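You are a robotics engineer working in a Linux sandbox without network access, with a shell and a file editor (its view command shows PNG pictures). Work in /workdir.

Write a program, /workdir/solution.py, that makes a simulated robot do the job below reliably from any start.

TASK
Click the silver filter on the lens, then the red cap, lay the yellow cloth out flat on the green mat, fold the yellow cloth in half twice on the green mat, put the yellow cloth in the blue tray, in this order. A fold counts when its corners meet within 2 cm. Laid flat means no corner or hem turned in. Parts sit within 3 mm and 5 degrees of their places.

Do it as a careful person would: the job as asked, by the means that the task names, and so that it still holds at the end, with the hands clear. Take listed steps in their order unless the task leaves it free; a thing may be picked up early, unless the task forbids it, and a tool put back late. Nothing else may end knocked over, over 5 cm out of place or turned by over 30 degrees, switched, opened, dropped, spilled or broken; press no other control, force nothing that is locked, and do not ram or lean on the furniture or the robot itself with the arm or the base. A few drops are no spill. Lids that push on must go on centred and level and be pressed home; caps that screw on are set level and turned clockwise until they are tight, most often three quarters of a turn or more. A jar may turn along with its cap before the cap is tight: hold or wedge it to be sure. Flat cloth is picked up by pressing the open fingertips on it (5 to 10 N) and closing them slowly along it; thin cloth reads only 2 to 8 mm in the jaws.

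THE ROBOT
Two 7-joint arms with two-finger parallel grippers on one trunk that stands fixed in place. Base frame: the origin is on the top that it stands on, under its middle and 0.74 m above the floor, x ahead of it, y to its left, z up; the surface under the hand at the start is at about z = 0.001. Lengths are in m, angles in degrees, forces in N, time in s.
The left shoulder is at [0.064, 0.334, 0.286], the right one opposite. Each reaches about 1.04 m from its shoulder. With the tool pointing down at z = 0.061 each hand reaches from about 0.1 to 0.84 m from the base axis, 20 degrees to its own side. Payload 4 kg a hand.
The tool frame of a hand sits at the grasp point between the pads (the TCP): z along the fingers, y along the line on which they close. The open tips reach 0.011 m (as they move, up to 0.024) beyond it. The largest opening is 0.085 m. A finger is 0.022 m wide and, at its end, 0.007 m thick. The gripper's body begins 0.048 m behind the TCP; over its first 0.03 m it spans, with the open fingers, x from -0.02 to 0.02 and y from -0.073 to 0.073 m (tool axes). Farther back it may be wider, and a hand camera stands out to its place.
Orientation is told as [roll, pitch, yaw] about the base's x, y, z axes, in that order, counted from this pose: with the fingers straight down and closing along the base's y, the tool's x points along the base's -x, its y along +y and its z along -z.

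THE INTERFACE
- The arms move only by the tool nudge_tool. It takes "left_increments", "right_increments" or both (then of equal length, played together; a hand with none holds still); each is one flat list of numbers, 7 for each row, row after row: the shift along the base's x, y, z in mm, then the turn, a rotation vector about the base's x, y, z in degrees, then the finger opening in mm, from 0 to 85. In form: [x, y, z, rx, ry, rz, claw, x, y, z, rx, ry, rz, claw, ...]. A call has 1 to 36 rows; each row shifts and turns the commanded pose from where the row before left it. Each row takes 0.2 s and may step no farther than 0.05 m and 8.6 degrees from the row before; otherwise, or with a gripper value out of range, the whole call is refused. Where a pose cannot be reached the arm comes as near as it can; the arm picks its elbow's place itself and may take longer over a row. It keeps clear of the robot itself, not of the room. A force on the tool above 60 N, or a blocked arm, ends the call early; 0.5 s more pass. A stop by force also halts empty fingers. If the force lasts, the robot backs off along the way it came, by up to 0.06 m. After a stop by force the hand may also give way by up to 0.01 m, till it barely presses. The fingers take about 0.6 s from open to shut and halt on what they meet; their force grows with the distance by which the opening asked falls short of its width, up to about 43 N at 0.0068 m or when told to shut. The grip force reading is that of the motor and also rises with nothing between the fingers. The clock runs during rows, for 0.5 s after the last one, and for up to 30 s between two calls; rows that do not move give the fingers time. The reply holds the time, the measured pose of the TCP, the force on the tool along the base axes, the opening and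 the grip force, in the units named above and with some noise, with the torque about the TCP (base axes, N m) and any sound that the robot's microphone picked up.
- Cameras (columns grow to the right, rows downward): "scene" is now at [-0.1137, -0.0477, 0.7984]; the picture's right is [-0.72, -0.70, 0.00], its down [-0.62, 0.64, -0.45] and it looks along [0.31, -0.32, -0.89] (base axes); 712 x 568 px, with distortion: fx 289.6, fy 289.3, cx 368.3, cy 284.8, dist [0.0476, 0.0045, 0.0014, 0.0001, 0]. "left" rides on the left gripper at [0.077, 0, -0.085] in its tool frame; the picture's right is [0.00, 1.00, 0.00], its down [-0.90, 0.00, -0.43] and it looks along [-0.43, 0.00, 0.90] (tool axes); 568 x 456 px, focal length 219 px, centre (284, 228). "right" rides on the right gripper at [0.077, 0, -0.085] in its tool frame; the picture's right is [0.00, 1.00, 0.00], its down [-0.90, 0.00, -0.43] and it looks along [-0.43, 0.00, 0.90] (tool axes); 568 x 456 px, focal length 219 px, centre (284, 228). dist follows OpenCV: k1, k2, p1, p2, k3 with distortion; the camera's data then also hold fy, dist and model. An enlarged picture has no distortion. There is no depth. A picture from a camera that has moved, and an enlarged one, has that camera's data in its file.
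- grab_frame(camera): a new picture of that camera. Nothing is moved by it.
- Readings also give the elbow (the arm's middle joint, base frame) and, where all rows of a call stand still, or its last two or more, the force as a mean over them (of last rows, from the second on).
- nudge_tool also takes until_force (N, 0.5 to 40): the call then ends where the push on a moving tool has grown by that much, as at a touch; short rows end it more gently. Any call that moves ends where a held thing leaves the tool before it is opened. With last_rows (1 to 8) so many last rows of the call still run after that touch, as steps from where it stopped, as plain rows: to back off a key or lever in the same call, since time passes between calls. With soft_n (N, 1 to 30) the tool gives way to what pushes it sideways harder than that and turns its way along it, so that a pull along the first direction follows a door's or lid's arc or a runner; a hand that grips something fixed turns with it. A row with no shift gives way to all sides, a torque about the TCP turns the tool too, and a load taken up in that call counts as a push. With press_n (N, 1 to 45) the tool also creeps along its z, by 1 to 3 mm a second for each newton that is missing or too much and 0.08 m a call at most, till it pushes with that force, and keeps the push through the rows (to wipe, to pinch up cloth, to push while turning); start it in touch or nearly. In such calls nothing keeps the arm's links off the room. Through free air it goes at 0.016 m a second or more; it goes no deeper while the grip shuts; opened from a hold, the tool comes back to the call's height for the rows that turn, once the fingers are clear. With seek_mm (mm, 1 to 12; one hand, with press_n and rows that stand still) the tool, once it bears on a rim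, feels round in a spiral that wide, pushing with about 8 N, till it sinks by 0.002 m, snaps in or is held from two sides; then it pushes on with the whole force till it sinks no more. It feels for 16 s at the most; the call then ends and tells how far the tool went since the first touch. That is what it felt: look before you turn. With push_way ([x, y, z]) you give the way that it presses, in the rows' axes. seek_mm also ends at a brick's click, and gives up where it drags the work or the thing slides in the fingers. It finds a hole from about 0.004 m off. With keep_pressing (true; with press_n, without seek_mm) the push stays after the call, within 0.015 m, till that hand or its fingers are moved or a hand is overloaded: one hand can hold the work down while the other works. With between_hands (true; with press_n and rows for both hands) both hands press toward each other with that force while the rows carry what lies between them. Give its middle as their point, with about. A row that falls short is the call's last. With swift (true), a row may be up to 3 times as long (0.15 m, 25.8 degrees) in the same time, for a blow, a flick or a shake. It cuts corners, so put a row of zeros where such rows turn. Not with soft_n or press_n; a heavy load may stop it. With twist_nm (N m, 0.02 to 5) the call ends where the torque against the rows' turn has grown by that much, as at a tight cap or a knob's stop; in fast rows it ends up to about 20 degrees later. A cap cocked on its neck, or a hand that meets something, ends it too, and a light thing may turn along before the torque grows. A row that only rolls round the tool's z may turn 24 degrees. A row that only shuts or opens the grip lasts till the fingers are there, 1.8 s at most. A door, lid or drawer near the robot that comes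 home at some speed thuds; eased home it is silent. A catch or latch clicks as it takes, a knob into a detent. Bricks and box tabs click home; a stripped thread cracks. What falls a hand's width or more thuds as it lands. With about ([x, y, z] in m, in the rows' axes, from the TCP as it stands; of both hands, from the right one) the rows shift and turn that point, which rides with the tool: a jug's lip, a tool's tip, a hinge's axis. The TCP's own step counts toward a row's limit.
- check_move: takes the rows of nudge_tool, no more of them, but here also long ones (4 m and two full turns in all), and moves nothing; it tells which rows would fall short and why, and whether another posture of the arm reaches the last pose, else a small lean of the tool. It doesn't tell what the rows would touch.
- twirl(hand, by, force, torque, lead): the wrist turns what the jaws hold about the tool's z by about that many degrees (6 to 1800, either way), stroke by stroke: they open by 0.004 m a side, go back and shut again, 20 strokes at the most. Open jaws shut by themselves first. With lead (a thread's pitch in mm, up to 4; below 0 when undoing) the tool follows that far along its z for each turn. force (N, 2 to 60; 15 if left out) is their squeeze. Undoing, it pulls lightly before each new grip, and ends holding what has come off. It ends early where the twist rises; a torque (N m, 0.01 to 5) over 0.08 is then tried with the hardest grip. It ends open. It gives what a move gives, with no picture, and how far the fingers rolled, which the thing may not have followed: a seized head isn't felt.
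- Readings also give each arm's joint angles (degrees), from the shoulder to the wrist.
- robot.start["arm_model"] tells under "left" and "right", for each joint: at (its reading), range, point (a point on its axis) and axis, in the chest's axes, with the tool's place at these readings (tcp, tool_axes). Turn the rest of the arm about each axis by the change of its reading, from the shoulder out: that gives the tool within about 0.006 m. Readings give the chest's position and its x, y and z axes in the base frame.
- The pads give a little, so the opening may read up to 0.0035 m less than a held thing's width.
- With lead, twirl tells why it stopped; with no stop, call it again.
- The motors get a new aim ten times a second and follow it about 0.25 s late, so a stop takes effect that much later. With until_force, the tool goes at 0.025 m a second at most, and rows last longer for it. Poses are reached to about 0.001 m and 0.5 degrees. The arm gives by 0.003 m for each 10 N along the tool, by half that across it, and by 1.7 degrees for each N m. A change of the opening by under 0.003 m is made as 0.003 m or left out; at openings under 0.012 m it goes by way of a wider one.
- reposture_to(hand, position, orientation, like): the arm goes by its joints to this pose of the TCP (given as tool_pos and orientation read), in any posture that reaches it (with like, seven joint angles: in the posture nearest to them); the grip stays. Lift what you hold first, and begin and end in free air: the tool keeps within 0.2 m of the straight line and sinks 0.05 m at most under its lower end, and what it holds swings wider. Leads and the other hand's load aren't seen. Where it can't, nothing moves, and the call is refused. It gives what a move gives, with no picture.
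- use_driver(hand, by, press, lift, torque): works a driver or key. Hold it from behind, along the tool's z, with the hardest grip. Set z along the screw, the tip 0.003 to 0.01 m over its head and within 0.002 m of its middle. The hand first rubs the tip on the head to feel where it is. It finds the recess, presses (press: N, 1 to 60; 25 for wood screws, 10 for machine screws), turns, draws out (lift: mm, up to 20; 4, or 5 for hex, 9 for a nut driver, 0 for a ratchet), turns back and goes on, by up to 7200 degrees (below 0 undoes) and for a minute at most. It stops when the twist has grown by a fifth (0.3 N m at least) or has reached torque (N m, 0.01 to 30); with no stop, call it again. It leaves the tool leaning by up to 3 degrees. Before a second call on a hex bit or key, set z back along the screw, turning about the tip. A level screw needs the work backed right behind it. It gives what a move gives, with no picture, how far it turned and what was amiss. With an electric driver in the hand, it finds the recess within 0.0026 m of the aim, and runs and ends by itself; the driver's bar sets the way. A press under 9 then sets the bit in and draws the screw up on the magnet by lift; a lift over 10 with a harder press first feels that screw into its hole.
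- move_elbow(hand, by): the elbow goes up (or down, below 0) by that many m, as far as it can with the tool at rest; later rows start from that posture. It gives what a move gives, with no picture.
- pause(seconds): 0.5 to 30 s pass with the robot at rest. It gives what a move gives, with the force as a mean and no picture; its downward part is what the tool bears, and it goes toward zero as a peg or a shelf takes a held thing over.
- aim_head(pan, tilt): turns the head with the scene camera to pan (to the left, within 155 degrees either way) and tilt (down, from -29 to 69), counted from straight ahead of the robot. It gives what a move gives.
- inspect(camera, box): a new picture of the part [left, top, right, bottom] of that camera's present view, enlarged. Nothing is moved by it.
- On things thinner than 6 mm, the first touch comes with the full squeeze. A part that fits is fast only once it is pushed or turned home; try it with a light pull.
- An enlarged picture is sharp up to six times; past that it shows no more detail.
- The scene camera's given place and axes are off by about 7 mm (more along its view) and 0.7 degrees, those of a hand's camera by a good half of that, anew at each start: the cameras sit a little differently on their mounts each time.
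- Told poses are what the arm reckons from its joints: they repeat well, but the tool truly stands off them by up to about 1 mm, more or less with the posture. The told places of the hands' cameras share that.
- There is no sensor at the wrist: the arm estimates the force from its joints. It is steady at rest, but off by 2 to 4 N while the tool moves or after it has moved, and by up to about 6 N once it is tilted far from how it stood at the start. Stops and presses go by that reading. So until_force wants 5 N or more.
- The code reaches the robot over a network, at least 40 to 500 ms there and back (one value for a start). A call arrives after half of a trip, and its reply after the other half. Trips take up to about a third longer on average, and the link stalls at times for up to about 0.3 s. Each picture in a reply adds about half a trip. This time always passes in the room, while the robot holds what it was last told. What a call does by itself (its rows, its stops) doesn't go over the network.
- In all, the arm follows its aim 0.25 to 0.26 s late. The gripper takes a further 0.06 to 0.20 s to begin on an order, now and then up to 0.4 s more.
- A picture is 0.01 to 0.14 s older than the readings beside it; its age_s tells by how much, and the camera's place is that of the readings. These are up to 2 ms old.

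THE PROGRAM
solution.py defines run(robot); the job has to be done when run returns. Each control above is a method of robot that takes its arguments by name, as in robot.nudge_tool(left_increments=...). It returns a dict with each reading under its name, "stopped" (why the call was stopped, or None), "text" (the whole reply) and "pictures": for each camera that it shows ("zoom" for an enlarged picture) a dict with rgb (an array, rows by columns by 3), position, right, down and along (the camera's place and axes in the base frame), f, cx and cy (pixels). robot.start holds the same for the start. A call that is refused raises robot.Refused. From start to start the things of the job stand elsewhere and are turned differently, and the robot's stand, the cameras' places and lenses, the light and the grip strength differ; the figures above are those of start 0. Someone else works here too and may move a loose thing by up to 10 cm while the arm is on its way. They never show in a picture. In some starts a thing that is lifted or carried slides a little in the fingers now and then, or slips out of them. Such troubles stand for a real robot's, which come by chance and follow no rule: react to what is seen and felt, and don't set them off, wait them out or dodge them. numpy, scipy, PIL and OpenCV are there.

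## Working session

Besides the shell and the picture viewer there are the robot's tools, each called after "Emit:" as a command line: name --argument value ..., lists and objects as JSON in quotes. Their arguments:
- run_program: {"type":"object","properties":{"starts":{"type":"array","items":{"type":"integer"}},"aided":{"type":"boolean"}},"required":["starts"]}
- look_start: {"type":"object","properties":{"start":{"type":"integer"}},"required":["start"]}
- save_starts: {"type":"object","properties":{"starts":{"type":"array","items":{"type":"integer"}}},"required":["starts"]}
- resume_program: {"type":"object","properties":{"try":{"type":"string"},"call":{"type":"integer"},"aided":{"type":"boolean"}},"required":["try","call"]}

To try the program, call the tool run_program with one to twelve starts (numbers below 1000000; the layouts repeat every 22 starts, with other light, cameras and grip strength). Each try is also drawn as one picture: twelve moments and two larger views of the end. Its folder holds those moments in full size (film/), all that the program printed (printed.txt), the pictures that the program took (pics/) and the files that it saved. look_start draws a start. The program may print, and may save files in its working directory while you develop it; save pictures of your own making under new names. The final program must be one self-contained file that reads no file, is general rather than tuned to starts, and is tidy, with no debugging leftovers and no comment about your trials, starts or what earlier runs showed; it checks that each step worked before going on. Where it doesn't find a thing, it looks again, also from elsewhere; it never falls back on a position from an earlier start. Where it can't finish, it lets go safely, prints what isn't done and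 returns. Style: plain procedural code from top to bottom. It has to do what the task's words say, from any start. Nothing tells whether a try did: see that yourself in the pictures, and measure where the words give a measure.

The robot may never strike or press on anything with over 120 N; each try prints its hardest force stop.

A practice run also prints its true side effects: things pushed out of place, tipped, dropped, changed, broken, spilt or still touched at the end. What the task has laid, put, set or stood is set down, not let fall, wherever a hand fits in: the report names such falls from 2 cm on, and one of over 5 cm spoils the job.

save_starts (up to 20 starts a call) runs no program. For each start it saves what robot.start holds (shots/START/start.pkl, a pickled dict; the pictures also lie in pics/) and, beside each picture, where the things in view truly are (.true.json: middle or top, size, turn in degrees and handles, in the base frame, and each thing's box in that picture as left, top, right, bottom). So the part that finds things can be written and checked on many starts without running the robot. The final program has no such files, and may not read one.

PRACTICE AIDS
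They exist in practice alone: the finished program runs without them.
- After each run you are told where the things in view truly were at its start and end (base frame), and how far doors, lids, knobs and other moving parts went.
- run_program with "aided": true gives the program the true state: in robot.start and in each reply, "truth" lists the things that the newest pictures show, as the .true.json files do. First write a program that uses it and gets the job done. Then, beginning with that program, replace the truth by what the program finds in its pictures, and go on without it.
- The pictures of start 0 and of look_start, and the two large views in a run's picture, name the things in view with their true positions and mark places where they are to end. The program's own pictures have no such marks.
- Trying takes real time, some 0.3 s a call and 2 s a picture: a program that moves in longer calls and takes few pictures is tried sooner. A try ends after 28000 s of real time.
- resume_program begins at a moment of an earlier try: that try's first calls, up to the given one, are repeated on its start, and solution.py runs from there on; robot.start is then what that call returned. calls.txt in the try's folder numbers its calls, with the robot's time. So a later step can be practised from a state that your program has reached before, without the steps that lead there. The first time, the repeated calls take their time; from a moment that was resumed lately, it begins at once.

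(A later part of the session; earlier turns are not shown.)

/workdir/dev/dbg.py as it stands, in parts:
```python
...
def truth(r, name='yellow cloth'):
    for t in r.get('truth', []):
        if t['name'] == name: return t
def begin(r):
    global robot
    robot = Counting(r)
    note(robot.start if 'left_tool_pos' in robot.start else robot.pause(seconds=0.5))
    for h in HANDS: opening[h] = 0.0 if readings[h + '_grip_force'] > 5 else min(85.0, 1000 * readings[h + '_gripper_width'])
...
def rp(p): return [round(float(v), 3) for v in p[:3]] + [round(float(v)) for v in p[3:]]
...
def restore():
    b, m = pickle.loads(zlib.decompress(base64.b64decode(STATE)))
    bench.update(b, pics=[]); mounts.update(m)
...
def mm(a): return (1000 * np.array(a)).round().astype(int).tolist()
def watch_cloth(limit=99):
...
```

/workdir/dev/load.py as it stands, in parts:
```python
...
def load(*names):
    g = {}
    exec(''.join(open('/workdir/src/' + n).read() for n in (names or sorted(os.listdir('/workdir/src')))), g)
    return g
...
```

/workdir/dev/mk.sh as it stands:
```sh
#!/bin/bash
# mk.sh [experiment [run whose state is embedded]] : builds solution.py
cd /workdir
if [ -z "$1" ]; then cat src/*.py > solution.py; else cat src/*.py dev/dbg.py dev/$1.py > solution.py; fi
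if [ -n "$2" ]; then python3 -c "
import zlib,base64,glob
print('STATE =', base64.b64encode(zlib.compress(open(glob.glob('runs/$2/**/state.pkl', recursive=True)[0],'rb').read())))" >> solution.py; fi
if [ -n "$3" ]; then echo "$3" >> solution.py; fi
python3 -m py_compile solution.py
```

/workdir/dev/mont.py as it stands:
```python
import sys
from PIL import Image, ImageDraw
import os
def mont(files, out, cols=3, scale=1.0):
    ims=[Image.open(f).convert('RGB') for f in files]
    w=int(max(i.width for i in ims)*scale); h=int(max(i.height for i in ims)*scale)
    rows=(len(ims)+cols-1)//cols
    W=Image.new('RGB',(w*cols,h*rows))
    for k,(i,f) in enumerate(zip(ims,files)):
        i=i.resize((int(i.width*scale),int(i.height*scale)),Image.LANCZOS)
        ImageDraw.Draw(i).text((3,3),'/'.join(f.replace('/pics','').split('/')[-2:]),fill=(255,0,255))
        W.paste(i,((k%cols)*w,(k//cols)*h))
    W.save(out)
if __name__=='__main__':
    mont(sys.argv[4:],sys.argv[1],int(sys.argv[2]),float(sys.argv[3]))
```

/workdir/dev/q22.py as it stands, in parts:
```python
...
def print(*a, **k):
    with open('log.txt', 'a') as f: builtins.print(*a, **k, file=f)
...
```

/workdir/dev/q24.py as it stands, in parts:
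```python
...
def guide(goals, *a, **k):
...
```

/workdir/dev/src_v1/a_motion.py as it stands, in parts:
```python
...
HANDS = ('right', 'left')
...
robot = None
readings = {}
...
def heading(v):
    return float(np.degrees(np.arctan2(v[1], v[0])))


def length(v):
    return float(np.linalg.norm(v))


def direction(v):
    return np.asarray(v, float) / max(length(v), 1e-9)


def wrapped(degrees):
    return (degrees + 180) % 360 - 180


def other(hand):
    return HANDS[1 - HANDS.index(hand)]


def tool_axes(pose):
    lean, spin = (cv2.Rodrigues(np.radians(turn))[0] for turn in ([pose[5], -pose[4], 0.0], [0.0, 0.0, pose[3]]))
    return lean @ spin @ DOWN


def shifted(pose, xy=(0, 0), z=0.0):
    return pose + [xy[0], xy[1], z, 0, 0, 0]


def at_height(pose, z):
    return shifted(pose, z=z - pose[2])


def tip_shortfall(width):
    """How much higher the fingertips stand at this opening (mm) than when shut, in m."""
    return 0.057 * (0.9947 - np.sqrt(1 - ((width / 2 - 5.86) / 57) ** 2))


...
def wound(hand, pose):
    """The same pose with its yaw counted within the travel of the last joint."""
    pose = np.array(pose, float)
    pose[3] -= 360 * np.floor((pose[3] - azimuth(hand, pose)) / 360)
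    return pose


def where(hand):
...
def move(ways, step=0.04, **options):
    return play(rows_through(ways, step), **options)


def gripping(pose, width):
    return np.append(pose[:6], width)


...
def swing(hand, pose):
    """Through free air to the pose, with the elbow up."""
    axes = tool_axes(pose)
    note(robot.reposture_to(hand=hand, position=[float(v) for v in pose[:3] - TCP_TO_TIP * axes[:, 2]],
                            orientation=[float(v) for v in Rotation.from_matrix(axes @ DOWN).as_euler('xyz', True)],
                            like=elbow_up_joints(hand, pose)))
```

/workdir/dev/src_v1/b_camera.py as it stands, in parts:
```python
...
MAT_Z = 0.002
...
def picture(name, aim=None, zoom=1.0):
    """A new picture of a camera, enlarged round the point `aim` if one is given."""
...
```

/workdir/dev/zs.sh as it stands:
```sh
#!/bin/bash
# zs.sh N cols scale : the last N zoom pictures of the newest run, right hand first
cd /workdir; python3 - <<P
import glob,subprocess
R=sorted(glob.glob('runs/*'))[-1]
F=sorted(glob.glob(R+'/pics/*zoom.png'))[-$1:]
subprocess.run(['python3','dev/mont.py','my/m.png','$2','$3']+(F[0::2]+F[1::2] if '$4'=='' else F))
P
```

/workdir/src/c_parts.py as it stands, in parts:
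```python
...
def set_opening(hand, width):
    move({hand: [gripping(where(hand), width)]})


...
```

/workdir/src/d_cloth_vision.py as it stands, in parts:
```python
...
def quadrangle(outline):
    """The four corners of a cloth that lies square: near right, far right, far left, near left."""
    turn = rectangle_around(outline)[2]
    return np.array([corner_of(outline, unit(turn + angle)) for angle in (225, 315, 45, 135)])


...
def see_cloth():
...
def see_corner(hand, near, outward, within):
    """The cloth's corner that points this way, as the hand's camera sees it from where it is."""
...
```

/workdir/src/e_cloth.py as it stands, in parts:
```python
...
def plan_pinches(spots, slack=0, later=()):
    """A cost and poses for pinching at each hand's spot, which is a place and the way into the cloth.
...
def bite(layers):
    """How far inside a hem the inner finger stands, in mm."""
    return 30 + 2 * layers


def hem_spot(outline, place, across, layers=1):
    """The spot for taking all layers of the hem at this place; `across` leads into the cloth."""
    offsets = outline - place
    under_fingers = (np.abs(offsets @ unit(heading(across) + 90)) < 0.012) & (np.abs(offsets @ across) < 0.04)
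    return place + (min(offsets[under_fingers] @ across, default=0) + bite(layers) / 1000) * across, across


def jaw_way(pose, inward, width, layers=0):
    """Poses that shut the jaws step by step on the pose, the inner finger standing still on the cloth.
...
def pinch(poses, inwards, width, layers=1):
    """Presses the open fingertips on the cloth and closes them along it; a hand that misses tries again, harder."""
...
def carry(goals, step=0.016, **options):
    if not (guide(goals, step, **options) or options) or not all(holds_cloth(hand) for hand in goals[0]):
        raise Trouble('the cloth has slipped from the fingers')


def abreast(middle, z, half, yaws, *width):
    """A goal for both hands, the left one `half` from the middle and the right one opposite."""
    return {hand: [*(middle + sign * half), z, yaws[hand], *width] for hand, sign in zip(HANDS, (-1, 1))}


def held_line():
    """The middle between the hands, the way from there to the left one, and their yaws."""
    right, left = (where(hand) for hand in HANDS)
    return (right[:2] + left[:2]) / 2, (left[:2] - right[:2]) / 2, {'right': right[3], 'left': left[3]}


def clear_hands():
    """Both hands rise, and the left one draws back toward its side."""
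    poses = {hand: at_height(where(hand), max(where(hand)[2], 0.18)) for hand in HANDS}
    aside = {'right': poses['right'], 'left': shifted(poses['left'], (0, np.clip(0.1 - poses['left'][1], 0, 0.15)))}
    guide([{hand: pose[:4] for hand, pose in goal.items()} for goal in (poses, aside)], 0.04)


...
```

```bash
cd /workdir; for r in 084_start0 085_start0 086_start2 087_start2; do echo $r; cut -c1-330 runs/$r/printed.txt; ls runs/$r/pics | grep -c zoom.png; done
```

```text
084_start0
k 3 b 34 tilt 2.0 F 10 [[-2,0,6],[4,4,3]] 29.9 [[-2,3,6],[4,4,3]] 18.0 [[-1,14,5],[4,14,3]] 3.7 [[-1,30,8],[7,30,3]] up [[-2,32,25],[7,32,19]]
k 0 b 52 tilt 2.0 F 10 [[6,5,5],[-2,5,13]] 45.9 [[5,7,6],[-3,8,12]] 17.3 [[7,35,7],[-3,33,11]] 3.7 [[9,49,7],[-1,48,19]] up [[7,51,22],[-3,50,34]]
10
085_start0
M -0.37 Fz 22.5 lean 1.8 1.31 k 3 b 52 tilt 1.8 F 22 [[-1,0,7],[5,3,3]] 24.8 [[0,25,7],[7,26,4]] 6.8 [[1,41,16],[7,42,5]] up [[-2,48,27],[3,49,16]]
   free [[-5,26,6],[4,45,3]]
M -0.19 Fz 10.8 lean 1.5 1.45 k 0 b 52 tilt 2.0 F 10 [[7,4,6],[-2,5,13]] 24.5 [[8,27,6],[-2,25,12]] 4.4 [[14,46,7],[0,45,14]] up [[12,49,23],[-1,48,30]]
   free [[5,36,9],[-3,19,9]]
10
086_start2
  401 see_cloth #6 (a0.535,[172,360,184,353],(0.51,[[310,-566,4],[307,-569,14],[290,-217,10],[295,-217,3]]))
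    fold [(309,-247,362,0,0),(453,-234,182,0,0)] [36, 36]
carry [312, -245, 4] [[-2,-321,5],[-4,-323,14],[-18,1,7],[-11,1,3]]
carry [309, -222, 236] [[-19,-173,5],[-21,-173,14],[-18,0,237],[-10,0,234]]
carry [295, -223, 130] [[-5,-172,5],[-7,-173,14],[-18,1,132],[-10,1,129]]
before [306, -369, 15] [[-17,-31,6],[-22,-32,10],[-17,4,16],[-9,2,13]]
step [302, -381, 11] [[-13,-20,7],[-17,-21,12],[-9,8,29],[-4,13,8]]
step [305, -419, 12] [[-10,-19,6],[-15,-20,10],[-8,6,29],[-3,13,7]]
step [307, -426, 34] [[-11,-17,3],[-16,-19,6],[-13,-21,21],[-3,6,17]]
before [307, -426, 34] [[-11,-17,3],[-16,-19,6],[-13,-21,21],[-3,6,17]]
step [298, -393, 11] [[-2,-50,3],[-7,-52,6],[-6,-55,21],[5,-30,17]]
step [298, -399, 35] [[-2,-47,3],[-7,-49,6],[-6,-52,21],[5,-28,17]]
14
087_start2
  401 see_cloth #6 (a0.535,[173,360,182,356],(0.51,[[310,-566,4],[307,-569,14],[290,-217,10],[295,-217,3]]))
0.7696058713707581
    fold_again [(308,-232,319,0,0),(455,-218,228,0,0)] [27, 32]
held [[.309,-.232,.002,319,0,0],[.454,-.219,.002,228,0,0]] [[310,-566,5],[308,-567,14],[305,-228,22],[312,-234,3]]
t [[.291,-.231,.379,320,2,1],[.433,-.218,.373,228,6,-14]] [[292,-241,54],[291,-320,92],[286,-228,399],[294,-234,379]]
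t [[.293,-.281,.315,320,3,1],[.434,-.27,.315,228,6,-14]] [[300,-259,3],[302,-368,27],[288,-278,335],[297,-284,316]]
t [[.299,-.432,.169,320,3,-1],[.441,-.418,.171,229,9,-26]] [[303,-262,3],[293,-380,3],[294,-428,190],[303,-435,170]]
{'right': array([ 0.3032, -0.2623]), 'left': array([ 0.4471, -0.2848])}
landed [[.303,-.276,.008,319,0,0],[.443,-.299,.007,228,-2,-7]] [[309,-241,3],[295,-377,3],[299,-272,28],[307,-279,8]]
r [[.303,-.276,.054,320,3,0],[.443,-.298,.054,228,0,-6]] [[310,-241,3],[295,-377,3],[296,-265,19],[309,-274,4]]
r [[.304,-.277,.054,320,2,0],[.443,-.299,.054,228,1,-7]] [[310,-241,3],[295,-377,3],[295,-264,9],[314,-268,5]]
16
```

```bash
cd /workdir; python3 dev/mont.py my/m.png 4 0.6 $(ls runs/086_start2/pics/*zoom.png | tail -14 | awk 'NR!=2 && NR!=4 && NR!=6'| head -12); ls runs/086_start2/pics/ | grep zoom.png
```

```text
172_zoom.png
175_zoom.png
176_zoom.png
177_zoom.png
180_zoom.png
181_zoom.png
182_zoom.png
186_zoom.png
189_zoom.png
192_zoom.png
195_zoom.png
197_zoom.png
200_zoom.png
203_zoom.png
```

View /workdir/my/m.png

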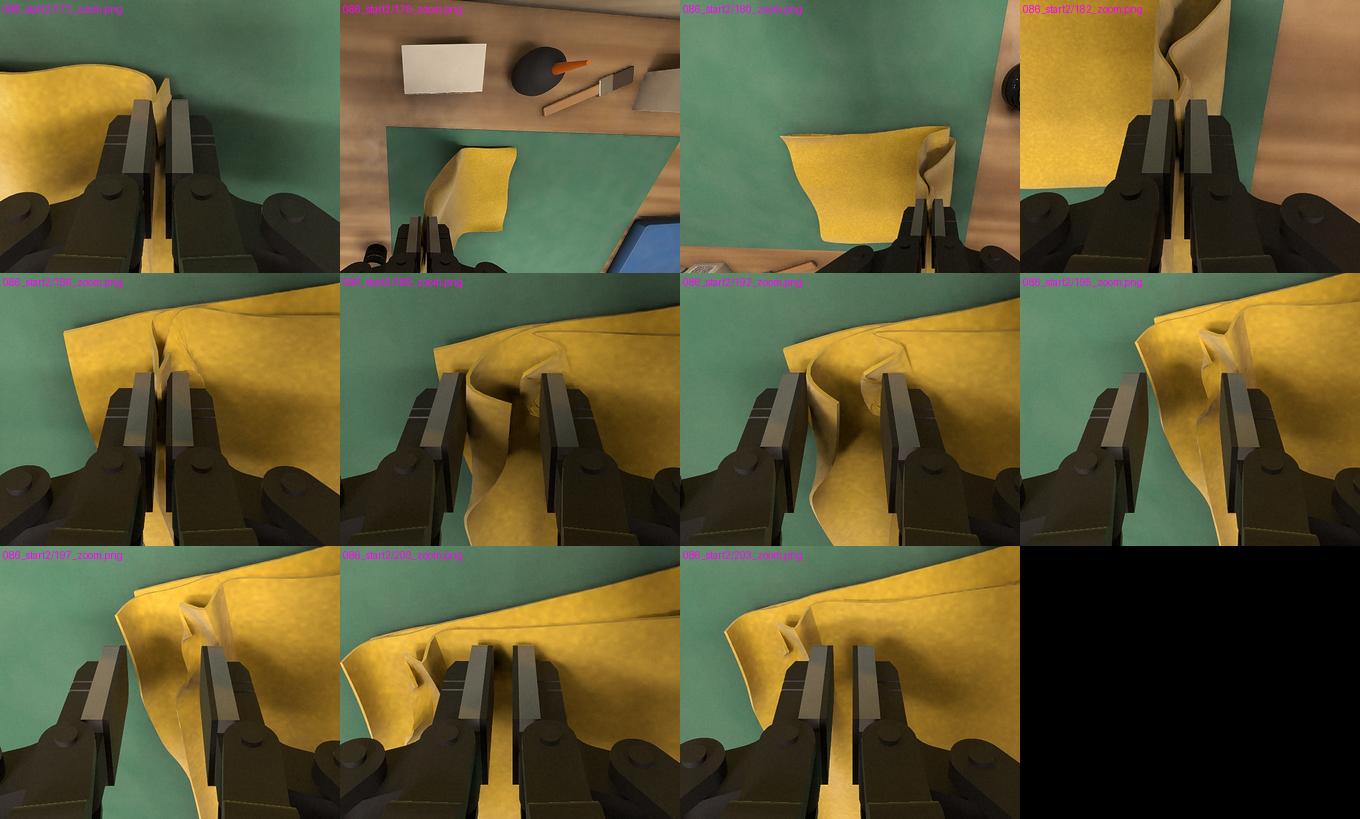

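```bash
cd /workdir; cat > dev/q26.py <<'E'
def scoop_pose(place, z, way, tilt, width, yaw):
    """The pose, with its opening, that has the end of the lower finger at this place, pointing along the way."""
    pose = np.array([*place, z, yaw, *(tilt * way)])
    fingers = tool_axes(pose)[:, 2]
    lower = np.array([*(-way * np.cos(np.radians(tilt))), -np.sin(np.radians(tilt))])
    pose[:3] += tip_shortfall(width) * fingers - (width / 2000 + 0.007) * lower
    return gripping(pose, width)
def shot(tag, aim=None, zoom=2):
    picture('left', where('left')[:3] if aim is None else aim, zoom)
    t = truth(robot.grab_frame(camera='scene')); C = np.array(t['own_corners'])
    picture('right', where('right')[:3] + [-0.06, 0, -0.03], 1.6)
    print(tag, str([rp(where(h)) for h in HANDS]).replace(' ', '').replace('0.', '.'), str(mm(C)).replace(' ', ''), readings['left_force'], readings['left_gripper_width'])
    return C
def run(r):
    begin(r); restore(); watch_cloth(99)
    outline = see_cloth()
    corners = quadrangle(outline)
    K, F = corners[3], corners[2]
    way = direction(corners[[0, 1]].sum(axis=0) - K - F); along = direction(K - F)
    spot = hem_spot(outline, F + 0.02 * along, way, 2)
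    pose = wound('right', [*spot[0], 0.002, heading(along), 0, 0])
    pinch({'right': pose}, {'right': way}, 42, 2)
    p = where('right')
    move({'right': [shifted(p, 0.01 * along - 0.015 * way, 0.075)]}, 0.016)
    yaw = heading(way) + 90 + YAW
    def S(a, d, z, tilt=58, width=60):
        q = scoop_pose(F + a * along + d * way, z, way, tilt, width, yaw)
        return np.append(wound('left', q[:6]), width)
    set_opening('left', 60)
    swing('left', S(0.09, -0.06, 0.1)[:6])
    move({'left': [S(0.09, -0.03, 0.02), S(0.085, -0.02, 0.004)]}, 0.02); shot('before')
    move({'left': [S(0.085, 0.035, 0.004)]}, 0.01); shot('under')
    move({'right': [shifted(where('right'), z=-0.035)]}, 0.016); C = shot('lowered')
    k = C[np.argsort(np.linalg.norm(C[:, :2] - K, axis=1))[:2], :2].mean(axis=0)
    a, d = (k - F) @ along - 0.018, (k - F) @ way + 0.028
    move({'left': [S((0.085 + a) / 2, (0.035 + d) / 2, 0.004)]}, 0.01); shot('half')
    move({'left': [S(a, d, 0.004)]}, 0.01); shot('end')
    move({'left': [S(a, d, 0.004, 45 + w * 13 / 60, w) for w in (50, 40, 30, 20, 12, 0, 0)]}, 0.01); shot('shut')
E
dev/mk.sh q26 083_start2 "YAW=0"
```

```text
(no output)
```

Emit:
resume_program --try "runs/083_start2" --call 124 --aided true

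```text
start 2: the program ran to its end; ended at 447 s after 38 calls; force stops 1, the hardest at 60 N; side effects: lens cloth is still touched; picture: runs/088_start2/film.png
truly, at the start (base frame, m): zoom lens middle [0.224, -0.127, 0.033], turned 80.0 degrees; silver filter middle [0.352, -0.07, 0.011], turned 91.0 degrees; red cap middle [0.133, -0.03, 0.007], turned -67.0 degrees; yellow cloth middle [0.205, -0.415, 0.012], its own corners [[0.057, -0.475, 0.016], [0.184, -0.629, 0.003], [0.297, -0.334, 0.003], [0.296, -0.23, 0.011]], 43% lying open; green mat top [0.228, -0.43, 0.002], turned 90.0 degrees; lens tray top [0.195, -0.834, 0.004], turned -86.0 degrees; white stock carton middle [0.558, -0.6, 0.038], turned -84.0 degrees; white stock carton middle [0.57, -0.678, 0.038], turned -93.0 degrees; white stock carton middle [0.558, -0.756, 0.038], turned -88.0 degrees; dusting brush middle [0.548, -0.481, 0.004], turned -65.0 degrees; white stock carton middle [0.57, -0.834, 0.038], turned -99.0 degrees; dust blower middle [0.568, -0.37, 0.063], turned 90.0 degrees; white stock carton middle [0.563, -0.24, 0.03], turned -86.0 degrees
truly, at the end (base frame, m): zoom lens middle [0.223, -0.127, 0.033], turned 80.0 degrees; silver filter middle [0.223, -0.127, 0.067], turned 109.0 degrees; red cap middle [0.223, -0.127, 0.075], turned -97.0 degrees; yellow cloth middle [0.394, -0.377, 0.01], its own corners [[0.318, -0.546, 0.005], [0.318, -0.544, 0.014], [0.345, -0.303, 0.022], [0.341, -0.236, 0.027]], 40% lying open; green mat top [0.228, -0.43, 0.002], turned 90.0 degrees; lens tray top [0.195, -0.834, 0.004], turned -86.0 degrees; white stock carton middle [0.563, -0.24, 0.03], turned -86.0 degrees; dust blower middle [0.568, -0.37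, 0.063], turned 90.0 degrees; dusting brush middle [0.548, -0.481, 0.004], turned -65.0 degrees; blue patch plug middle [0.138, 0.095, 0.008], turned -25.0 degrees
  401 see_cloth #6 (a0.535,[176,360,182,353],(0.51,[[310,-566,4],[307,-569,14],[290,-217,10],[295,-217,3]]))
    run [(452,-234,185,0,0)] [88]
before [[.441,-.22,.075,185,0,-5],[.384,-.211,.033,2,2,-58]] [[318,-547,5],[317,-546,13],[330,-194,7],[313,-192,3]] [-0.9, 1.2, 1.4] 0.06
under [[.441,-.22,.075,185,0,-5],[.389,-.266,.033,2,2,-58]] [[318,-546,5],[318,-544,14],[357,-326,39],[329,-198,3]] [-0.2, 0.8, 1.6] 0.06
lowered [[.443,-.22,.045,185,0,-4],[.389,-.263,.029,3,2,-59]] [[318,-546,5],[318,-544,14],[360,-315,38],[336,-200,3]] [-1.2, 5.0, -5.2] 0.0604
half [[.439,-.232,.044,186,0,-4],[.387,-.277,.029,5,4,-59]] [[318,-546,5],[318,-544,14],[357,-317,35],[349,-211,7]] [4.7, 30.7, -8.0] 0.0609
   ! 441.1 ['stopped in row 5 (left hand): the force on the tool passed its limit at 60 N (the readings are from after the stop) (hand on the other arm); the commanded pose is now the measured one']
end [[.434,-.245,.045,186,0,-2],[.38,-.299,.032,6,4,-62]] [[318,-546,5],[318,-544,14],[350,-320,35],[344,-227,17]] [-2.8, 1.3, 2.1] 0.06
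shut [[.432,-.252,.047,186,-1,-2],[.372,-.288,.008,4,2,-46]] [[318,-546,5],[318,-544,14],[345,-303,22],[341,-236,27]] [3.3, 12.3, 0.9] 0.0048
```

```bash
cd /workdir; dev/zs.sh 12 6 0.5
```

```text
(no output)
```

View /workdir/my/m.png

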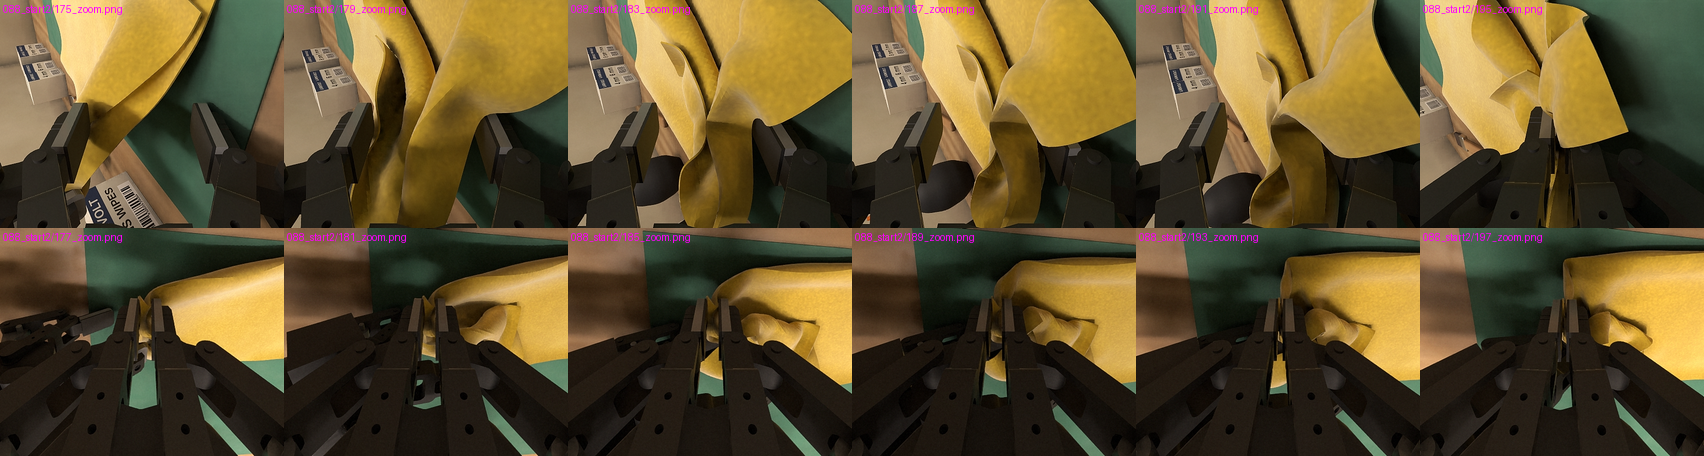

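```bash
cd /workdir; python3 - <<'E'
s=open('dev/q26.py').read()
s=s[:s.index('def run(r)')].replace("picture('right', where('right')[:3] + [-0.06, 0, -0.03], 1.6)","pass")+'''def run(r):
    begin(r); restore(); watch_cloth(99)
    outline = see_cloth()
    corners = quadrangle(outline)
    K, F = corners[3], corners[2]
    way = direction(corners[[0, 1]].sum(axis=0) - K - F); along = direction(K - F)
    spot = hem_spot(outline, F + 0.02 * along, way, 2)
    pose = wound('right', [*spot[0], 0.002, heading(along), 0, 0])
    pinch({'right': pose}, {'right': way}, 42, 2)
    p = where('right')
    move({'right': [shifted(p, 0.005 * along, H)]}, 0.016)
    yaw = heading(way) + 90 + YAW
    def S(a, d, z, tilt=60, width=85):
        q = scoop_pose(K - a * along + d * way, z, way, tilt, width, yaw)
        return np.append(wound('left', q[:6]), width)
    set_opening('left', 85)
    swing('left', S(0.05, -0.08, 0.1)[:6])
    move({'left': [S(0.05, -0.06, 0.01)]}, 0.02); C = shot('before', np.array([*(K - 0.05 * along), 0.01]), 1.5)
    k = C[np.argsort(np.linalg.norm(C[:, :2] - K, axis=1))[:2]]
    K = k[np.argmin(k[:, 2]), :2]
    slope = ((p[:2] - K) @ way) / ((K - p[:2]) @ along)
    move({'left': [S(A, -0.02, 0.004)]}, 0.02); shot('near')
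    move({'left': [S(A, A * slope + D, 0.004)]}, 0.01); shot('under')
    move({'right': [shifted(p, 0 * way, 0.02)]}, 0.016); C = shot('lowered')
    move({'left': [S(0.018, D, 0.004)]}, 0.01); shot('end')
    move({'left': [S(0.018, D, 0.004, 45 + w * 15 / 85, w) for w in (70, 60, 50, 40, 30, 20)]}, 0.01); shot('20')
    move({'left': [S(0.018, D, 0.004, 45 + w * 15 / 85, w) for w in (12, 0, 0)]}, 0.01); shot('shut')
    move({h: [shifted(where(h), z=0.05)] for h in HANDS}, 0.016); shot('up')
'''
open('dev/q26.py','w').write(s)
E
dev/mk.sh q26 083_start2 "YAW=0; H=0.055; A=0.06; D=0.025"
```

```text
(no output)
```

Emit:
resume_program --try "runs/083_start2" --call 124 --aided true

```text
start 2: the program ran to its end; ended at 449 s after 38 calls; force stops 1, the hardest at 60 N; side effects: lens cloth is still touched; picture: runs/089_start2/film.png
truly, at the start (base frame, m): zoom lens middle [0.224, -0.127, 0.033], turned 80.0 degrees; silver filter middle [0.352, -0.07, 0.011], turned 91.0 degrees; red cap middle [0.133, -0.03, 0.007], turned -67.0 degrees; yellow cloth middle [0.205, -0.415, 0.012], its own corners [[0.057, -0.475, 0.016], [0.184, -0.629, 0.003], [0.297, -0.334, 0.003], [0.296, -0.23, 0.011]], 43% lying open; green mat top [0.228, -0.43, 0.002], turned 90.0 degrees; lens tray top [0.195, -0.834, 0.004], turned -86.0 degrees; white stock carton middle [0.558, -0.6, 0.038], turned -84.0 degrees; white stock carton middle [0.57, -0.678, 0.038], turned -93.0 degrees; white stock carton middle [0.558, -0.756, 0.038], turned -88.0 degrees; dusting brush middle [0.548, -0.481, 0.004], turned -65.0 degrees; white stock carton middle [0.57, -0.834, 0.038], turned -99.0 degrees; dust blower middle [0.568, -0.37, 0.063], turned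 90.0 degrees; white stock carton middle [0.563, -0.24, 0.03], turned -86.0 degrees
truly, at the end (base frame, m): zoom lens middle [0.223, -0.127, 0.033], turned 80.0 degrees; silver filter middle [0.223, -0.127, 0.067], turned 109.0 degrees; red cap middle [0.223, -0.127, 0.075], turned -97.0 degrees; yellow cloth middle [0.386, -0.374, 0.02], its own corners [[0.308, -0.553, 0.004], [0.305, -0.55, 0.014], [0.303, -0.216, 0.084], [0.308, -0.216, 0.033]], 47% lying open; green mat top [0.228, -0.43, 0.002], turned 90.0 degrees; lens tray top [0.195, -0.834, 0.004], turned -86.0 degrees; white stock carton middle [0.563, -0.24, 0.03], turned -86.0 degrees; dust blower middle [0.568, -0.37, 0.063], turned 90.0 degrees; dusting brush middle [0.548, -0.481, 0.004], turned -65.0 degrees; blue patch plug middle [0.138, 0.095, 0.008], turned -25.0 degrees; white stock carton middle [0.558, -0.6, 0.038], turned -84.0 degrees; yellow patch plug middle [0.068, 0.075, 0.008], turned -25.0 degrees; green patch plug middle [0.103, 0.12, 0.008], turned -25.0 degrees
  401 see_cloth #6 (a0.535,[176,358,183,353],(0.51,[[310,-566,4],[307,-569,14],[290,-217,10],[295,-217,3]]))
    run [(452,-234,186,0,0)] [112]
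   ! 427.9 ['stopped in row 5 (left hand): the force on the tool passed its limit at 60 N (the readings are from after the stop); the commanded pose is now the measured one']
before [[.447,-.234,.054,186,0,-5],[.336,-.186,.071,3,3,-58]] [[310,-566,5],[309,-568,14],[315,-212,4],[305,-213,3]] [-0.8, 0.5, 1.7] 0.0852
   ! 430.7 ['the left wrist leant on something, up to 4 N']
near [[.447,-.234,.054,186,0,-5],[.368,-.224,.043,3,3,-61]] [[310,-566,5],[309,-568,14],[315,-212,4],[305,-213,3]] [0.2, 0.8, 1.5] 0.0852
   ! 434.0 ['the left wrist leant on something, up to 16 N']
under [[.447,-.234,.054,186,0,-5],[.367,-.278,.04,3,3,-60]] [[310,-566,5],[309,-568,14],[323,-218,4],[315,-220,3]] [-0.1, 1.3, 0.5] 0.0852
lowered [[.453,-.231,.023,186,1,-5],[.367,-.278,.041,3,3,-60]] [[310,-566,5],[309,-568,14],[322,-217,3],[315,-218,3]] [0.0, 1.3, 0.6] 0.0852
end [[.453,-.231,.023,186,1,-5],[.326,-.271,.041,3,3,-60]] [[310,-566,5],[309,-568,14],[302,-215,25],[302,-227,3]] [-1.2, 1.4, -0.2] 0.0852
20 [[.453,-.231,.023,186,1,-5],[.324,-.248,.016,3,2,-49]] [[310,-566,5],[309,-568,14],[304,-216,32],[304,-222,3]] [1.0, 1.5, 1.9] 0.0204
shut [[.453,-.231,.023,186,1,-5],[.325,-.24,.01,3,2,-45]] [[310,-566,4],[306,-563,14],[303,-216,34],[313,-213,3]] [0.0, 0.4, 0.9] 0.0024
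up [[.453,-.231,.074,186,1,-5],[.325,-.24,.059,3,2,-45]] [[308,-553,4],[305,-550,14],[303,-216,84],[308,-216,33]] [2.1, -0.8, -0.9] 0.002
```

```bash
cd /workdir; dev/zs.sh 8 4 0.6 x
```

```text
(no output)
```

View /workdir/my/m.png

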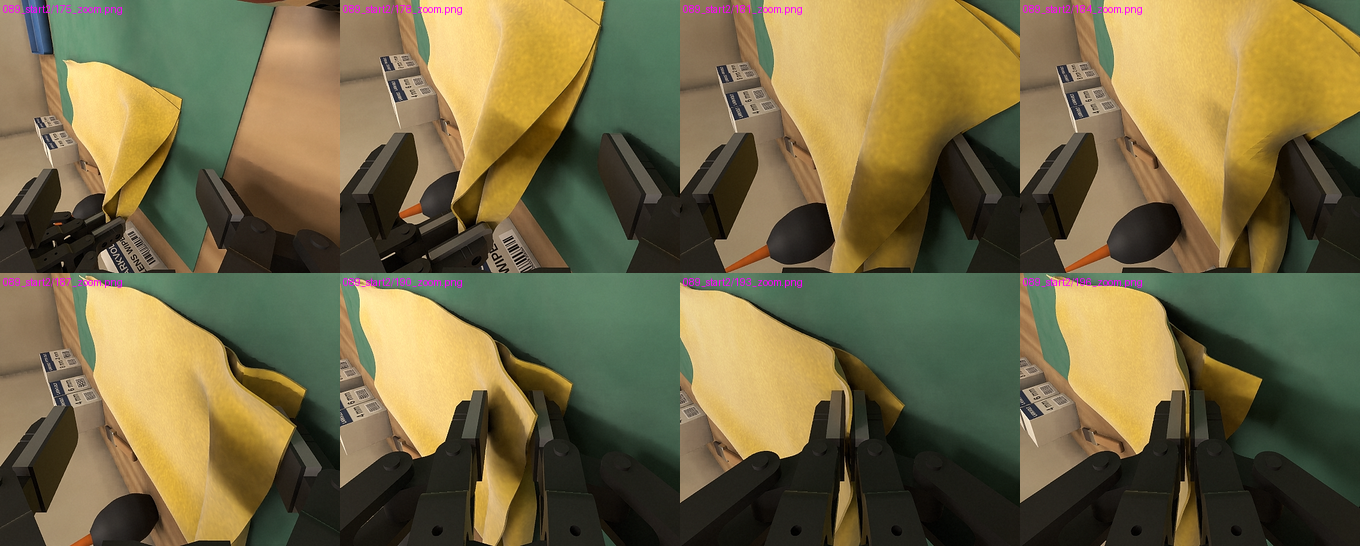

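```bash
cd /workdir; python3 - <<'E'
import json,glob,numpy as np
for s in list(range(22)):
    T={}
    for f in glob.glob(f'shots/{s}/**/*.true.json',recursive=True):
        d=json.load(open(f)); d=d if isinstance(d,list) else d.get('things',d)
        for t in d:
            c=t.get('centre') or t.get('top') or t.get('middle')
            T[(t['name'],round(c[0],3),round(c[1],3))]=t
    if not T: print(s,'none'); continue
    m=[t for k,t in T.items() if 'mat' in k[0]][0]; my=[k for k in T if 'mat' in k[0]][0]
    print(s,'mat',my[1:],m.get('size'),[(k[0][:9],k[1],round(k[2]-my[2],3)) for k,t in T.items() if 'mat' not in k[0] and 'cloth' not in k[0] and (k[1]<0.52 and k[2]-my[2]<0.55 or 'lens'==k[0][-4:]) and 'filter' not in k[0] and 'cap' not in k[0] and 'plug' not in k[0]])
E
```

```text
0 mat (0.228, -0.43) [0.536, 0.516] [('zoom lens', 0.356, 0.358), ('lens tray', 0.14, -0.4)]
1 mat (0.228, -0.43) [0.536, 0.516] [('zoom lens', 0.279, 0.302), ('lens tray', 0.116, -0.399)]
2 mat (0.228, -0.43) [0.536, 0.516] [('zoom lens', 0.224, 0.303), ('lens tray', 0.195, -0.404)]
3 mat (0.228, -0.43) [0.536, 0.516] [('zoom lens', 0.227, 0.371), ('lens tray', 0.145, -0.405)]
4 mat (0.228, -0.43) [0.536, 0.516] [('zoom lens', 0.031, 0.31), ('lens tray', 0.108, -0.404)]
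5 mat (0.228, -0.43) [0.536, 0.516] [('zoom lens', 0.299, 0.347), ('lens tray', 0.142, -0.413)]
6 mat (0.228, -0.43) [0.536, 0.516] [('zoom lens', 0.15, 0.405), ('lens tray', 0.104, -0.409)]
7 mat (0.228, -0.38) [0.536, 0.516] [('zoom lens', 0.348, 0.339), ('lens tray', 0.158, -0.413)]
8 mat (0.228, -0.43) [0.536, 0.516] [('zoom lens', 0.32, 0.322), ('lens tray', 0.244, -0.403)]
9 mat (0.228, -0.43) [0.536, 0.516] [('zoom lens', 0.22, 0.33), ('lens tray', 0.137, -0.408)]
10 mat (0.228, -0.38) [0.536, 0.516] [('zoom lens', 0.255, 0.31), ('lens tray', 0.137, -0.397)]
11 mat (0.228, -0.43) [0.536, 0.516] [('zoom lens', 0.29, 0.295), ('lens tray', 0.16, -0.407)]
12 mat (0.228, -0.38) [0.536, 0.516] [('zoom lens', 0.211, 0.358), ('lens tray', 0.116, -0.396)]
13 mat (0.228, -0.43) [0.536, 0.516] [('zoom lens', 0.218, 0.328), ('lens tray', 0.142, -0.402)]
14 mat (0.228, -0.43) [0.536, 0.516] [('zoom lens', 0.224, 0.303), ('lens tray', 0.168, -0.394)]
15 mat (0.228, -0.33) [0.536, 0.516] [('zoom lens', 0.247, 0.285), ('lens tray', 0.156, -0.406)]
16 mat (0.228, -0.43) [0.536, 0.516] [('zoom lens', 0.327, 0.315), ('lens tray', 0.14, -0.399)]
17 mat (0.228, -0.43) [0.536, 0.516] [('zoom lens', 0.316, 0.318), ('lens tray', 0.256, -0.405), ('blue tray', 0.256, -0.405)]
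18 mat (0.228, -0.33) [0.536, 0.516] [('zoom lens', 0.27, 0.331), ('lens tray', 0.137, -0.41)]
19 mat (0.228, -0.43) [0.536, 0.516] [('zoom lens', 0.258, 0.329), ('lens tray', 0.148, -0.405)]
20 mat (0.228, -0.43) [0.536, 0.516] [('zoom lens', 0.355, 0.33), ('lens tray', 0.13, -0.405)]
21 mat (0.172, -0.07) [0.536, 0.516] [('zoom lens', 0.221, -0.344), ('lens tray', 0.306, 0.414)]
```

```bash
cd /workdir; cat > dev/q27.py <<'E'
def shot(tag, h='right', zoom=3):
    picture(h, where(h)[:3] + [-0.015, 0, 0.004], zoom)
    t = truth(robot.grab_frame(camera=h)); C = np.array(t['own_corners']); p = where(h)
    print(tag, mm(p[:3]), str(mm(C - [*p[:2], 0])).replace(' ', ''))
def fold2(outline):
    times = 2
    corners = quadrangle(outline)
    order = (3, 2, 0, 1)
    held, ends = (dict(zip(HANDS, corners[list(pair)])) for pair in (order[:2], order[2:]))
    way = direction(sum(ends.values()) - sum(held.values()))
    along = {hand: direction(held[other(hand)] - held[hand]) for hand in HANDS}
    inset = {'right': INSET, 'left': 0.015}
    spots = {hand: hem_spot(outline, held[hand] + inset[hand] * along[hand], way, times) for hand in HANDS}
    cost, poses = plan_pinches(spots, 0, [{hand: [*(spots[hand][0] + 0.15 * way), 0.012, 0] for hand in HANDS}])
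    pinch(poses, dict.fromkeys(HANDS, way), bite(times) + 8, times)
    shot('held')
    def targets(expected, within):
        return {hand: see_corner(hand, expected[hand], way - along[hand], within) for hand in HANDS}
    middle, half, yaws = held_line()
    back = 0.025
    carry([abreast(middle - back * way, 0.23 + 0.005 * times, half, yaws)], 0.02)
    shot('up')
    ends = targets({hand: held[hand] + (0.205 - back) * way for hand in HANDS}, 0.06)
    off = (inset['right'] - inset['left']) / 2 * direction(half)
    carry([abreast(sum(ends.values()) / 2 + off - 0.175 * way, 0.13, half, yaws)], 0.02)
    ends = targets(ends, 0.04)
    middle, half = sum(ends.values()) / 2 + off, direction(ends['left'] - ends['right']) * length(half)
    way = direction(way - (way @ direction(half)) * direction(half))
    landing, hem, stack = -24 - 4 * times, 6 * times, MAT_Z + 0.002 * times
    def stroke(half, steps):
        return [abreast(middle + ahead / 1000 * way, stack + z / 1000, half, yaws, *width) for ahead, z, *width in steps]
    carry(stroke(half, [(landing - 100, 107), (landing, 7)])); shot('landed')
    guide(stroke(half, [(landing + 4, 6, 12), (landing + 12, 6, 24)]), 0.009); shot('open')
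    guide(stroke(half, [(landing + 30, 6, 50), (hem + 19, 5, 50), (hem + 24, 1, 50), (hem + 24, 30, 50)]), 0.009); shot('swept')
    corners = half + (INSET - 0.013) * direction(half)
    guide(stroke(corners, [(-40, 40, 24), (-40, 40, 6), (-40, 6, 6)]), 0.009); shot('behind')
    guide(stroke(corners, [(-8, 5, 6), (-3, 1, 6), (-3, 30, 6)]), 0.009); shot('stroked')
def run(r):
    begin(r); restore(); watch_cloth(99)
    fold2(see_cloth())
E
dev/mk.sh q27 083_start2 "INSET=0.045"
```

```text
(no output)
```

Emit:
resume_program --try "runs/083_start2" --call 124 --aided true

```text
start 2: the program ran to its end; ended at 467 s after 37 calls; force stops 0; side effects: none; picture: runs/090_start2/film.png
truly, at the start (base frame, m): zoom lens middle [0.224, -0.127, 0.033], turned 80.0 degrees; silver filter middle [0.352, -0.07, 0.011], turned 91.0 degrees; red cap middle [0.133, -0.03, 0.007], turned -67.0 degrees; yellow cloth middle [0.205, -0.415, 0.012], its own corners [[0.057, -0.475, 0.016], [0.184, -0.629, 0.003], [0.297, -0.334, 0.003], [0.296, -0.23, 0.011]], 43% lying open; green mat top [0.228, -0.43, 0.002], turned 90.0 degrees; lens tray top [0.195, -0.834, 0.004], turned -86.0 degrees; white stock carton middle [0.558, -0.6, 0.038], turned -84.0 degrees; white stock carton middle [0.57, -0.678, 0.038], turned -93.0 degrees; white stock carton middle [0.558, -0.756, 0.038], turned -88.0 degrees; dusting brush middle [0.548, -0.481, 0.004], turned -65.0 degrees; white stock carton middle [0.57, -0.834, 0.038], turned -99.0 degrees; dust blower middle [0.568, -0.37, 0.063], turned 90.0 degrees; white stock carton middle [0.563, -0.24, 0.03], turned -86.0 degrees
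truly, at the end (base frame, m): zoom lens middle [0.223, -0.127, 0.033], turned 80.0 degrees; silver filter middle [0.223, -0.127, 0.067], turned 109.0 degrees; red cap middle [0.223, -0.127, 0.075], turned -97.0 degrees; yellow cloth middle [0.381, -0.346, 0.007], its own corners [[0.294, -0.42, 0.003], [0.289, -0.421, 0.006], [0.289, -0.425, 0.016], [0.297, -0.409, 0.028]], 26% lying open; green mat top [0.228, -0.43, 0.002], turned 90.0 degrees; lens tray top [0.195, -0.834, 0.004], turned -86.0 degrees; dust blower middle [0.568, -0.37, 0.063], turned 90.0 degrees; white stock carton middle [0.563, -0.24, 0.03], turned -86.0 degrees; white stock carton middle [0.558, -0.6, 0.038], turned -84.0 degrees; white stock carton middle [0.558, -0.756, 0.038], turned -88.0 degrees
  401 see_cloth #6 (a0.535,[177,358,180,354],(0.51,[[310,-566,4],[307,-569,14],[290,-217,10],[295,-217,3]]))
    fold2 [(337,-245,362,0,0),(457,-234,182,0,0)] [44, 100]
held [341, -242, 4] [[-31,-324,5],[-33,-325,14],[-42,11,15],[-37,8,5]]
up [337, -219, 237] [[-45,-175,4],[-46,-175,14],[-45,8,241],[-37,7,231]]
landed [331, -367, 14] [[-39,-27,5],[-42,-27,12],[-42,17,20],[-34,15,12]]
open [332, -378, 11] [[-40,-16,3],[-44,-16,8],[-43,-15,23],[-27,21,33]]
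swept [336, -434, 36] [[-43,16,3],[-47,15,7],[-47,11,17],[-39,30,30]]
behind [299, -360, 12] [[-6,-58,3],[-10,-59,7],[-10,-63,17],[-3,-44,29]]
stroked [301, -398, 36] [[-7,-22,3],[-12,-23,6],[-12,-27,16],[-4,-11,28]]
```

```bash
cd /workdir; R=$(ls -d runs/* | tail -1); python3 dev/mont.py my/m.png 4 0.6 $(ls $R/pics/*zoom.png | tail -11 | awk 'NR<3 || NR>6')
```

```text
(no output)
```

View /workdir/my/m.png

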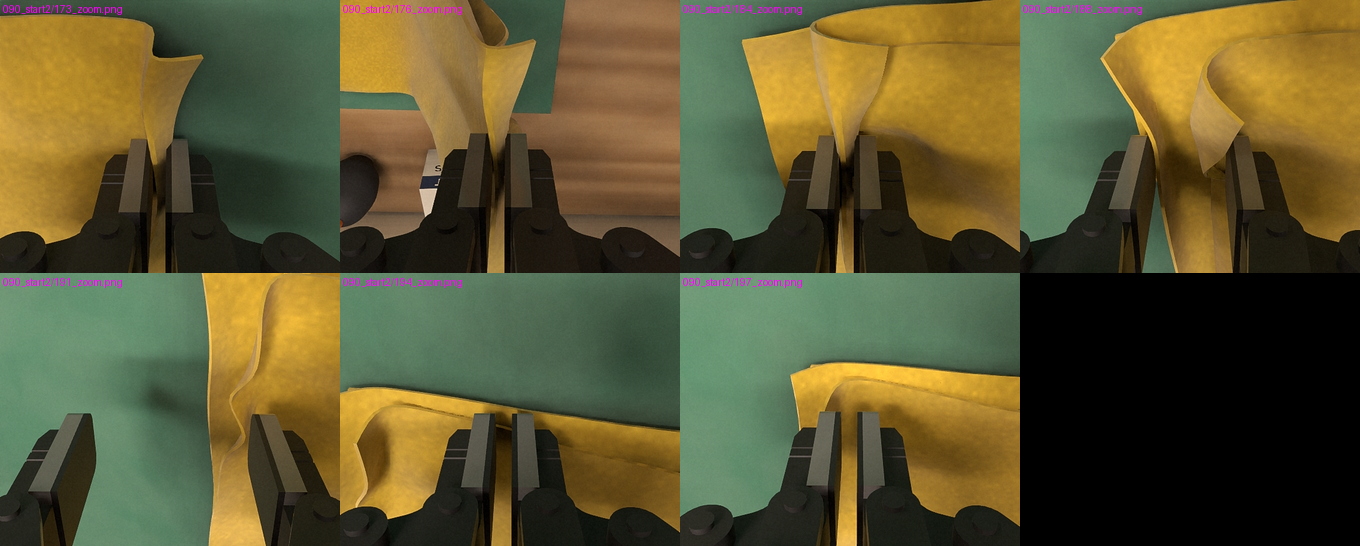

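```bash
cd /workdir; python3 - <<'E'
s=open('dev/q27.py').read()
a=s.index("    guide(stroke(half, [(landing + 4"); b=s.index("def run(r)")
s=s[:a]+'''    guide(stroke(half, [(landing + 4, 6, 12), (landing + 12, 6, 24), (landing + 25, 6, 30), (landing + 25, 50, 30)]), 0.009); shot('open')
    clear_hands()
    along = direction(ends['left'] - ends['right'])
    for start in (ends['right'] + INSET * along, ends['right'] + 0.012 * along, ends['left'] - 0.025 * along):
        iron('right', start - 0.065 * way, way, yaws['right']); shot('ironed', zoom=2)
def iron(hand, place, way, yaw):
    yaw += wrapped(2 * (heading(way) + 90 - yaw)) / 2
    poses = jaw_way(np.array([*place, 0.008, yaw, 0, 0]), -way, 85, -CLEAR)[::-1]
    move({hand: [gripping(at_height(where(hand), 0.05), 12)] + [gripping(at_height(poses[1], z), 12) for z in (0.05, 0.02, 0.012)]}, 0.03)
    move({hand: poses[1:2] * 3 + poses[1:] + poses[-1:]}, press_n=7, push_way=[0, 0, -1])
    move({hand: [shifted(where(hand), z=0.04)]})
'''+s[b:]
s=s.replace("inset = {'right': INSET, 'left': 0.015}","inset = {'right': INSET, 'left': FI}").replace("    see_cloth\n","")
s=s.replace("    fold2(see_cloth())","    fold2(see_cloth()); see_cloth()")
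open('dev/q27.py','w').write(s)
E
dev/mk.sh q27 083_start2 "INSET=0.045; FI=0.025; CLEAR=4"
```

```text
(no output)
```

Emit:
resume_program --try "runs/083_start2" --call 124 --aided true

```text
start 2: the program crashed; ended at 458 s after 29 calls; force stops 0; side effects: none; picture: runs/091_start2/film.png
truly, at the start (base frame, m): zoom lens middle [0.224, -0.127, 0.033], turned 80.0 degrees; silver filter middle [0.352, -0.07, 0.011], turned 91.0 degrees; red cap middle [0.133, -0.03, 0.007], turned -67.0 degrees; yellow cloth middle [0.205, -0.415, 0.012], its own corners [[0.057, -0.475, 0.016], [0.184, -0.629, 0.003], [0.297, -0.334, 0.003], [0.296, -0.23, 0.011]], 43% lying open; green mat top [0.228, -0.43, 0.002], turned 90.0 degrees; lens tray top [0.195, -0.834, 0.004], turned -86.0 degrees; white stock carton middle [0.558, -0.6, 0.038], turned -84.0 degrees; white stock carton middle [0.57, -0.678, 0.038], turned -93.0 degrees; white stock carton middle [0.558, -0.756, 0.038], turned -88.0 degrees; dusting brush middle [0.548, -0.481, 0.004], turned -65.0 degrees; white stock carton middle [0.57, -0.834, 0.038], turned -99.0 degrees; dust blower middle [0.568, -0.37, 0.063], turned 90.0 degrees; white stock carton middle [0.563, -0.24, 0.03], turned -86.0 degrees
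truly, at the end (base frame, m): zoom lens middle [0.223, -0.127, 0.033], turned 80.0 degrees; silver filter middle [0.223, -0.127, 0.067], turned 109.0 degrees; red cap middle [0.223, -0.127, 0.075], turned -97.0 degrees; yellow cloth middle [0.379, -0.309, 0.007], its own corners [[0.298, -0.39, 0.003], [0.293, -0.389, 0.007], [0.296, -0.405, 0.012], [0.307, -0.383, 0.02]], 27% lying open; green mat top [0.228, -0.43, 0.002], turned 90.0 degrees; lens tray top [0.195, -0.834, 0.004], turned -86.0 degrees; white stock carton middle [0.563, -0.24, 0.03], turned -86.0 degrees; dust blower middle [0.568, -0.37, 0.063], turned 90.0 degrees; dusting brush middle [0.548, -0.481, 0.004], turned -65.0 degrees; white stock carton middle [0.558, -0.6, 0.038], turned -84.0 degrees; white stock carton middle [0.57, -0.678, 0.038], turned -93.0 degrees
  401 see_cloth #6 (a0.535,[175,359,183,356],(0.51,[[310,-566,4],[307,-569,14],[290,-217,10],[295,-217,3]]))
    fold2 [(336,-245,362,0,0),(448,-234,182,0,0)] [41, 36]
held [337, -242, 4] [[-27,-324,5],[-30,-326,14],[-35,16,11],[-31,5,14]]
up [334, -220, 237] [[-36,-169,5],[-38,-169,14],[-37,15,241],[-32,5,242]]
landed [337, -358, 14] [[-39,-31,6],[-43,-30,13],[-36,19,16],[-30,11,17]]
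open [335, -384, 54] [[-37,-6,3],[-42,-5,7],[-39,-21,12],[-28,1,20]]
Traceback (most recent call last):
  File "solution.py", line 1394, in run
    fold2(see_cloth()); see_cloth()
    ~~~~~^^^^^^^^^^^^^
  File "solution.py", line 1385, in fold2
    iron('right', start - 0.065 * way, way, yaws['right']); shot('ironed', zoom=2)
    ~~~~^^^^^^^^^^^^^^^^^^^^^^^^^^^^^^^^^^^^^^^^^^^^^^^^^^
  File "solution.py", line 1389, in iron
    move({hand: [gripping(at_height(where(hand), 0.05), 12)] + [gripping(at_height(poses[1], z), 12) for z in (0.05, 0.02, 0.012)]}, 0.03)
                                                                         ~~~~~~~~~^^^^^^^^^^^^^
  File "solution.py", line 65, in at_height
    return shifted(pose, z=z - pose[2])
  File "solution.py", line 61, in shifted
    return pose + [xy[0], xy[1], z, 0, 0, 0]
           ~~~~~^~~~~~~~~~~~~~~~~~~~~~~~~~~~
ValueError: operands could not be broadcast together with shapes (7,) (6,)
```

```bash
cd /workdir; R=$(ls -d runs/* | tail -1); python3 dev/mont.py my/m.png 3 0.7 $(ls $R/pics/*zoom.png | tail -5) $(ls $R/pics/*right.png | tail -1)
```

```text
(no output)
```

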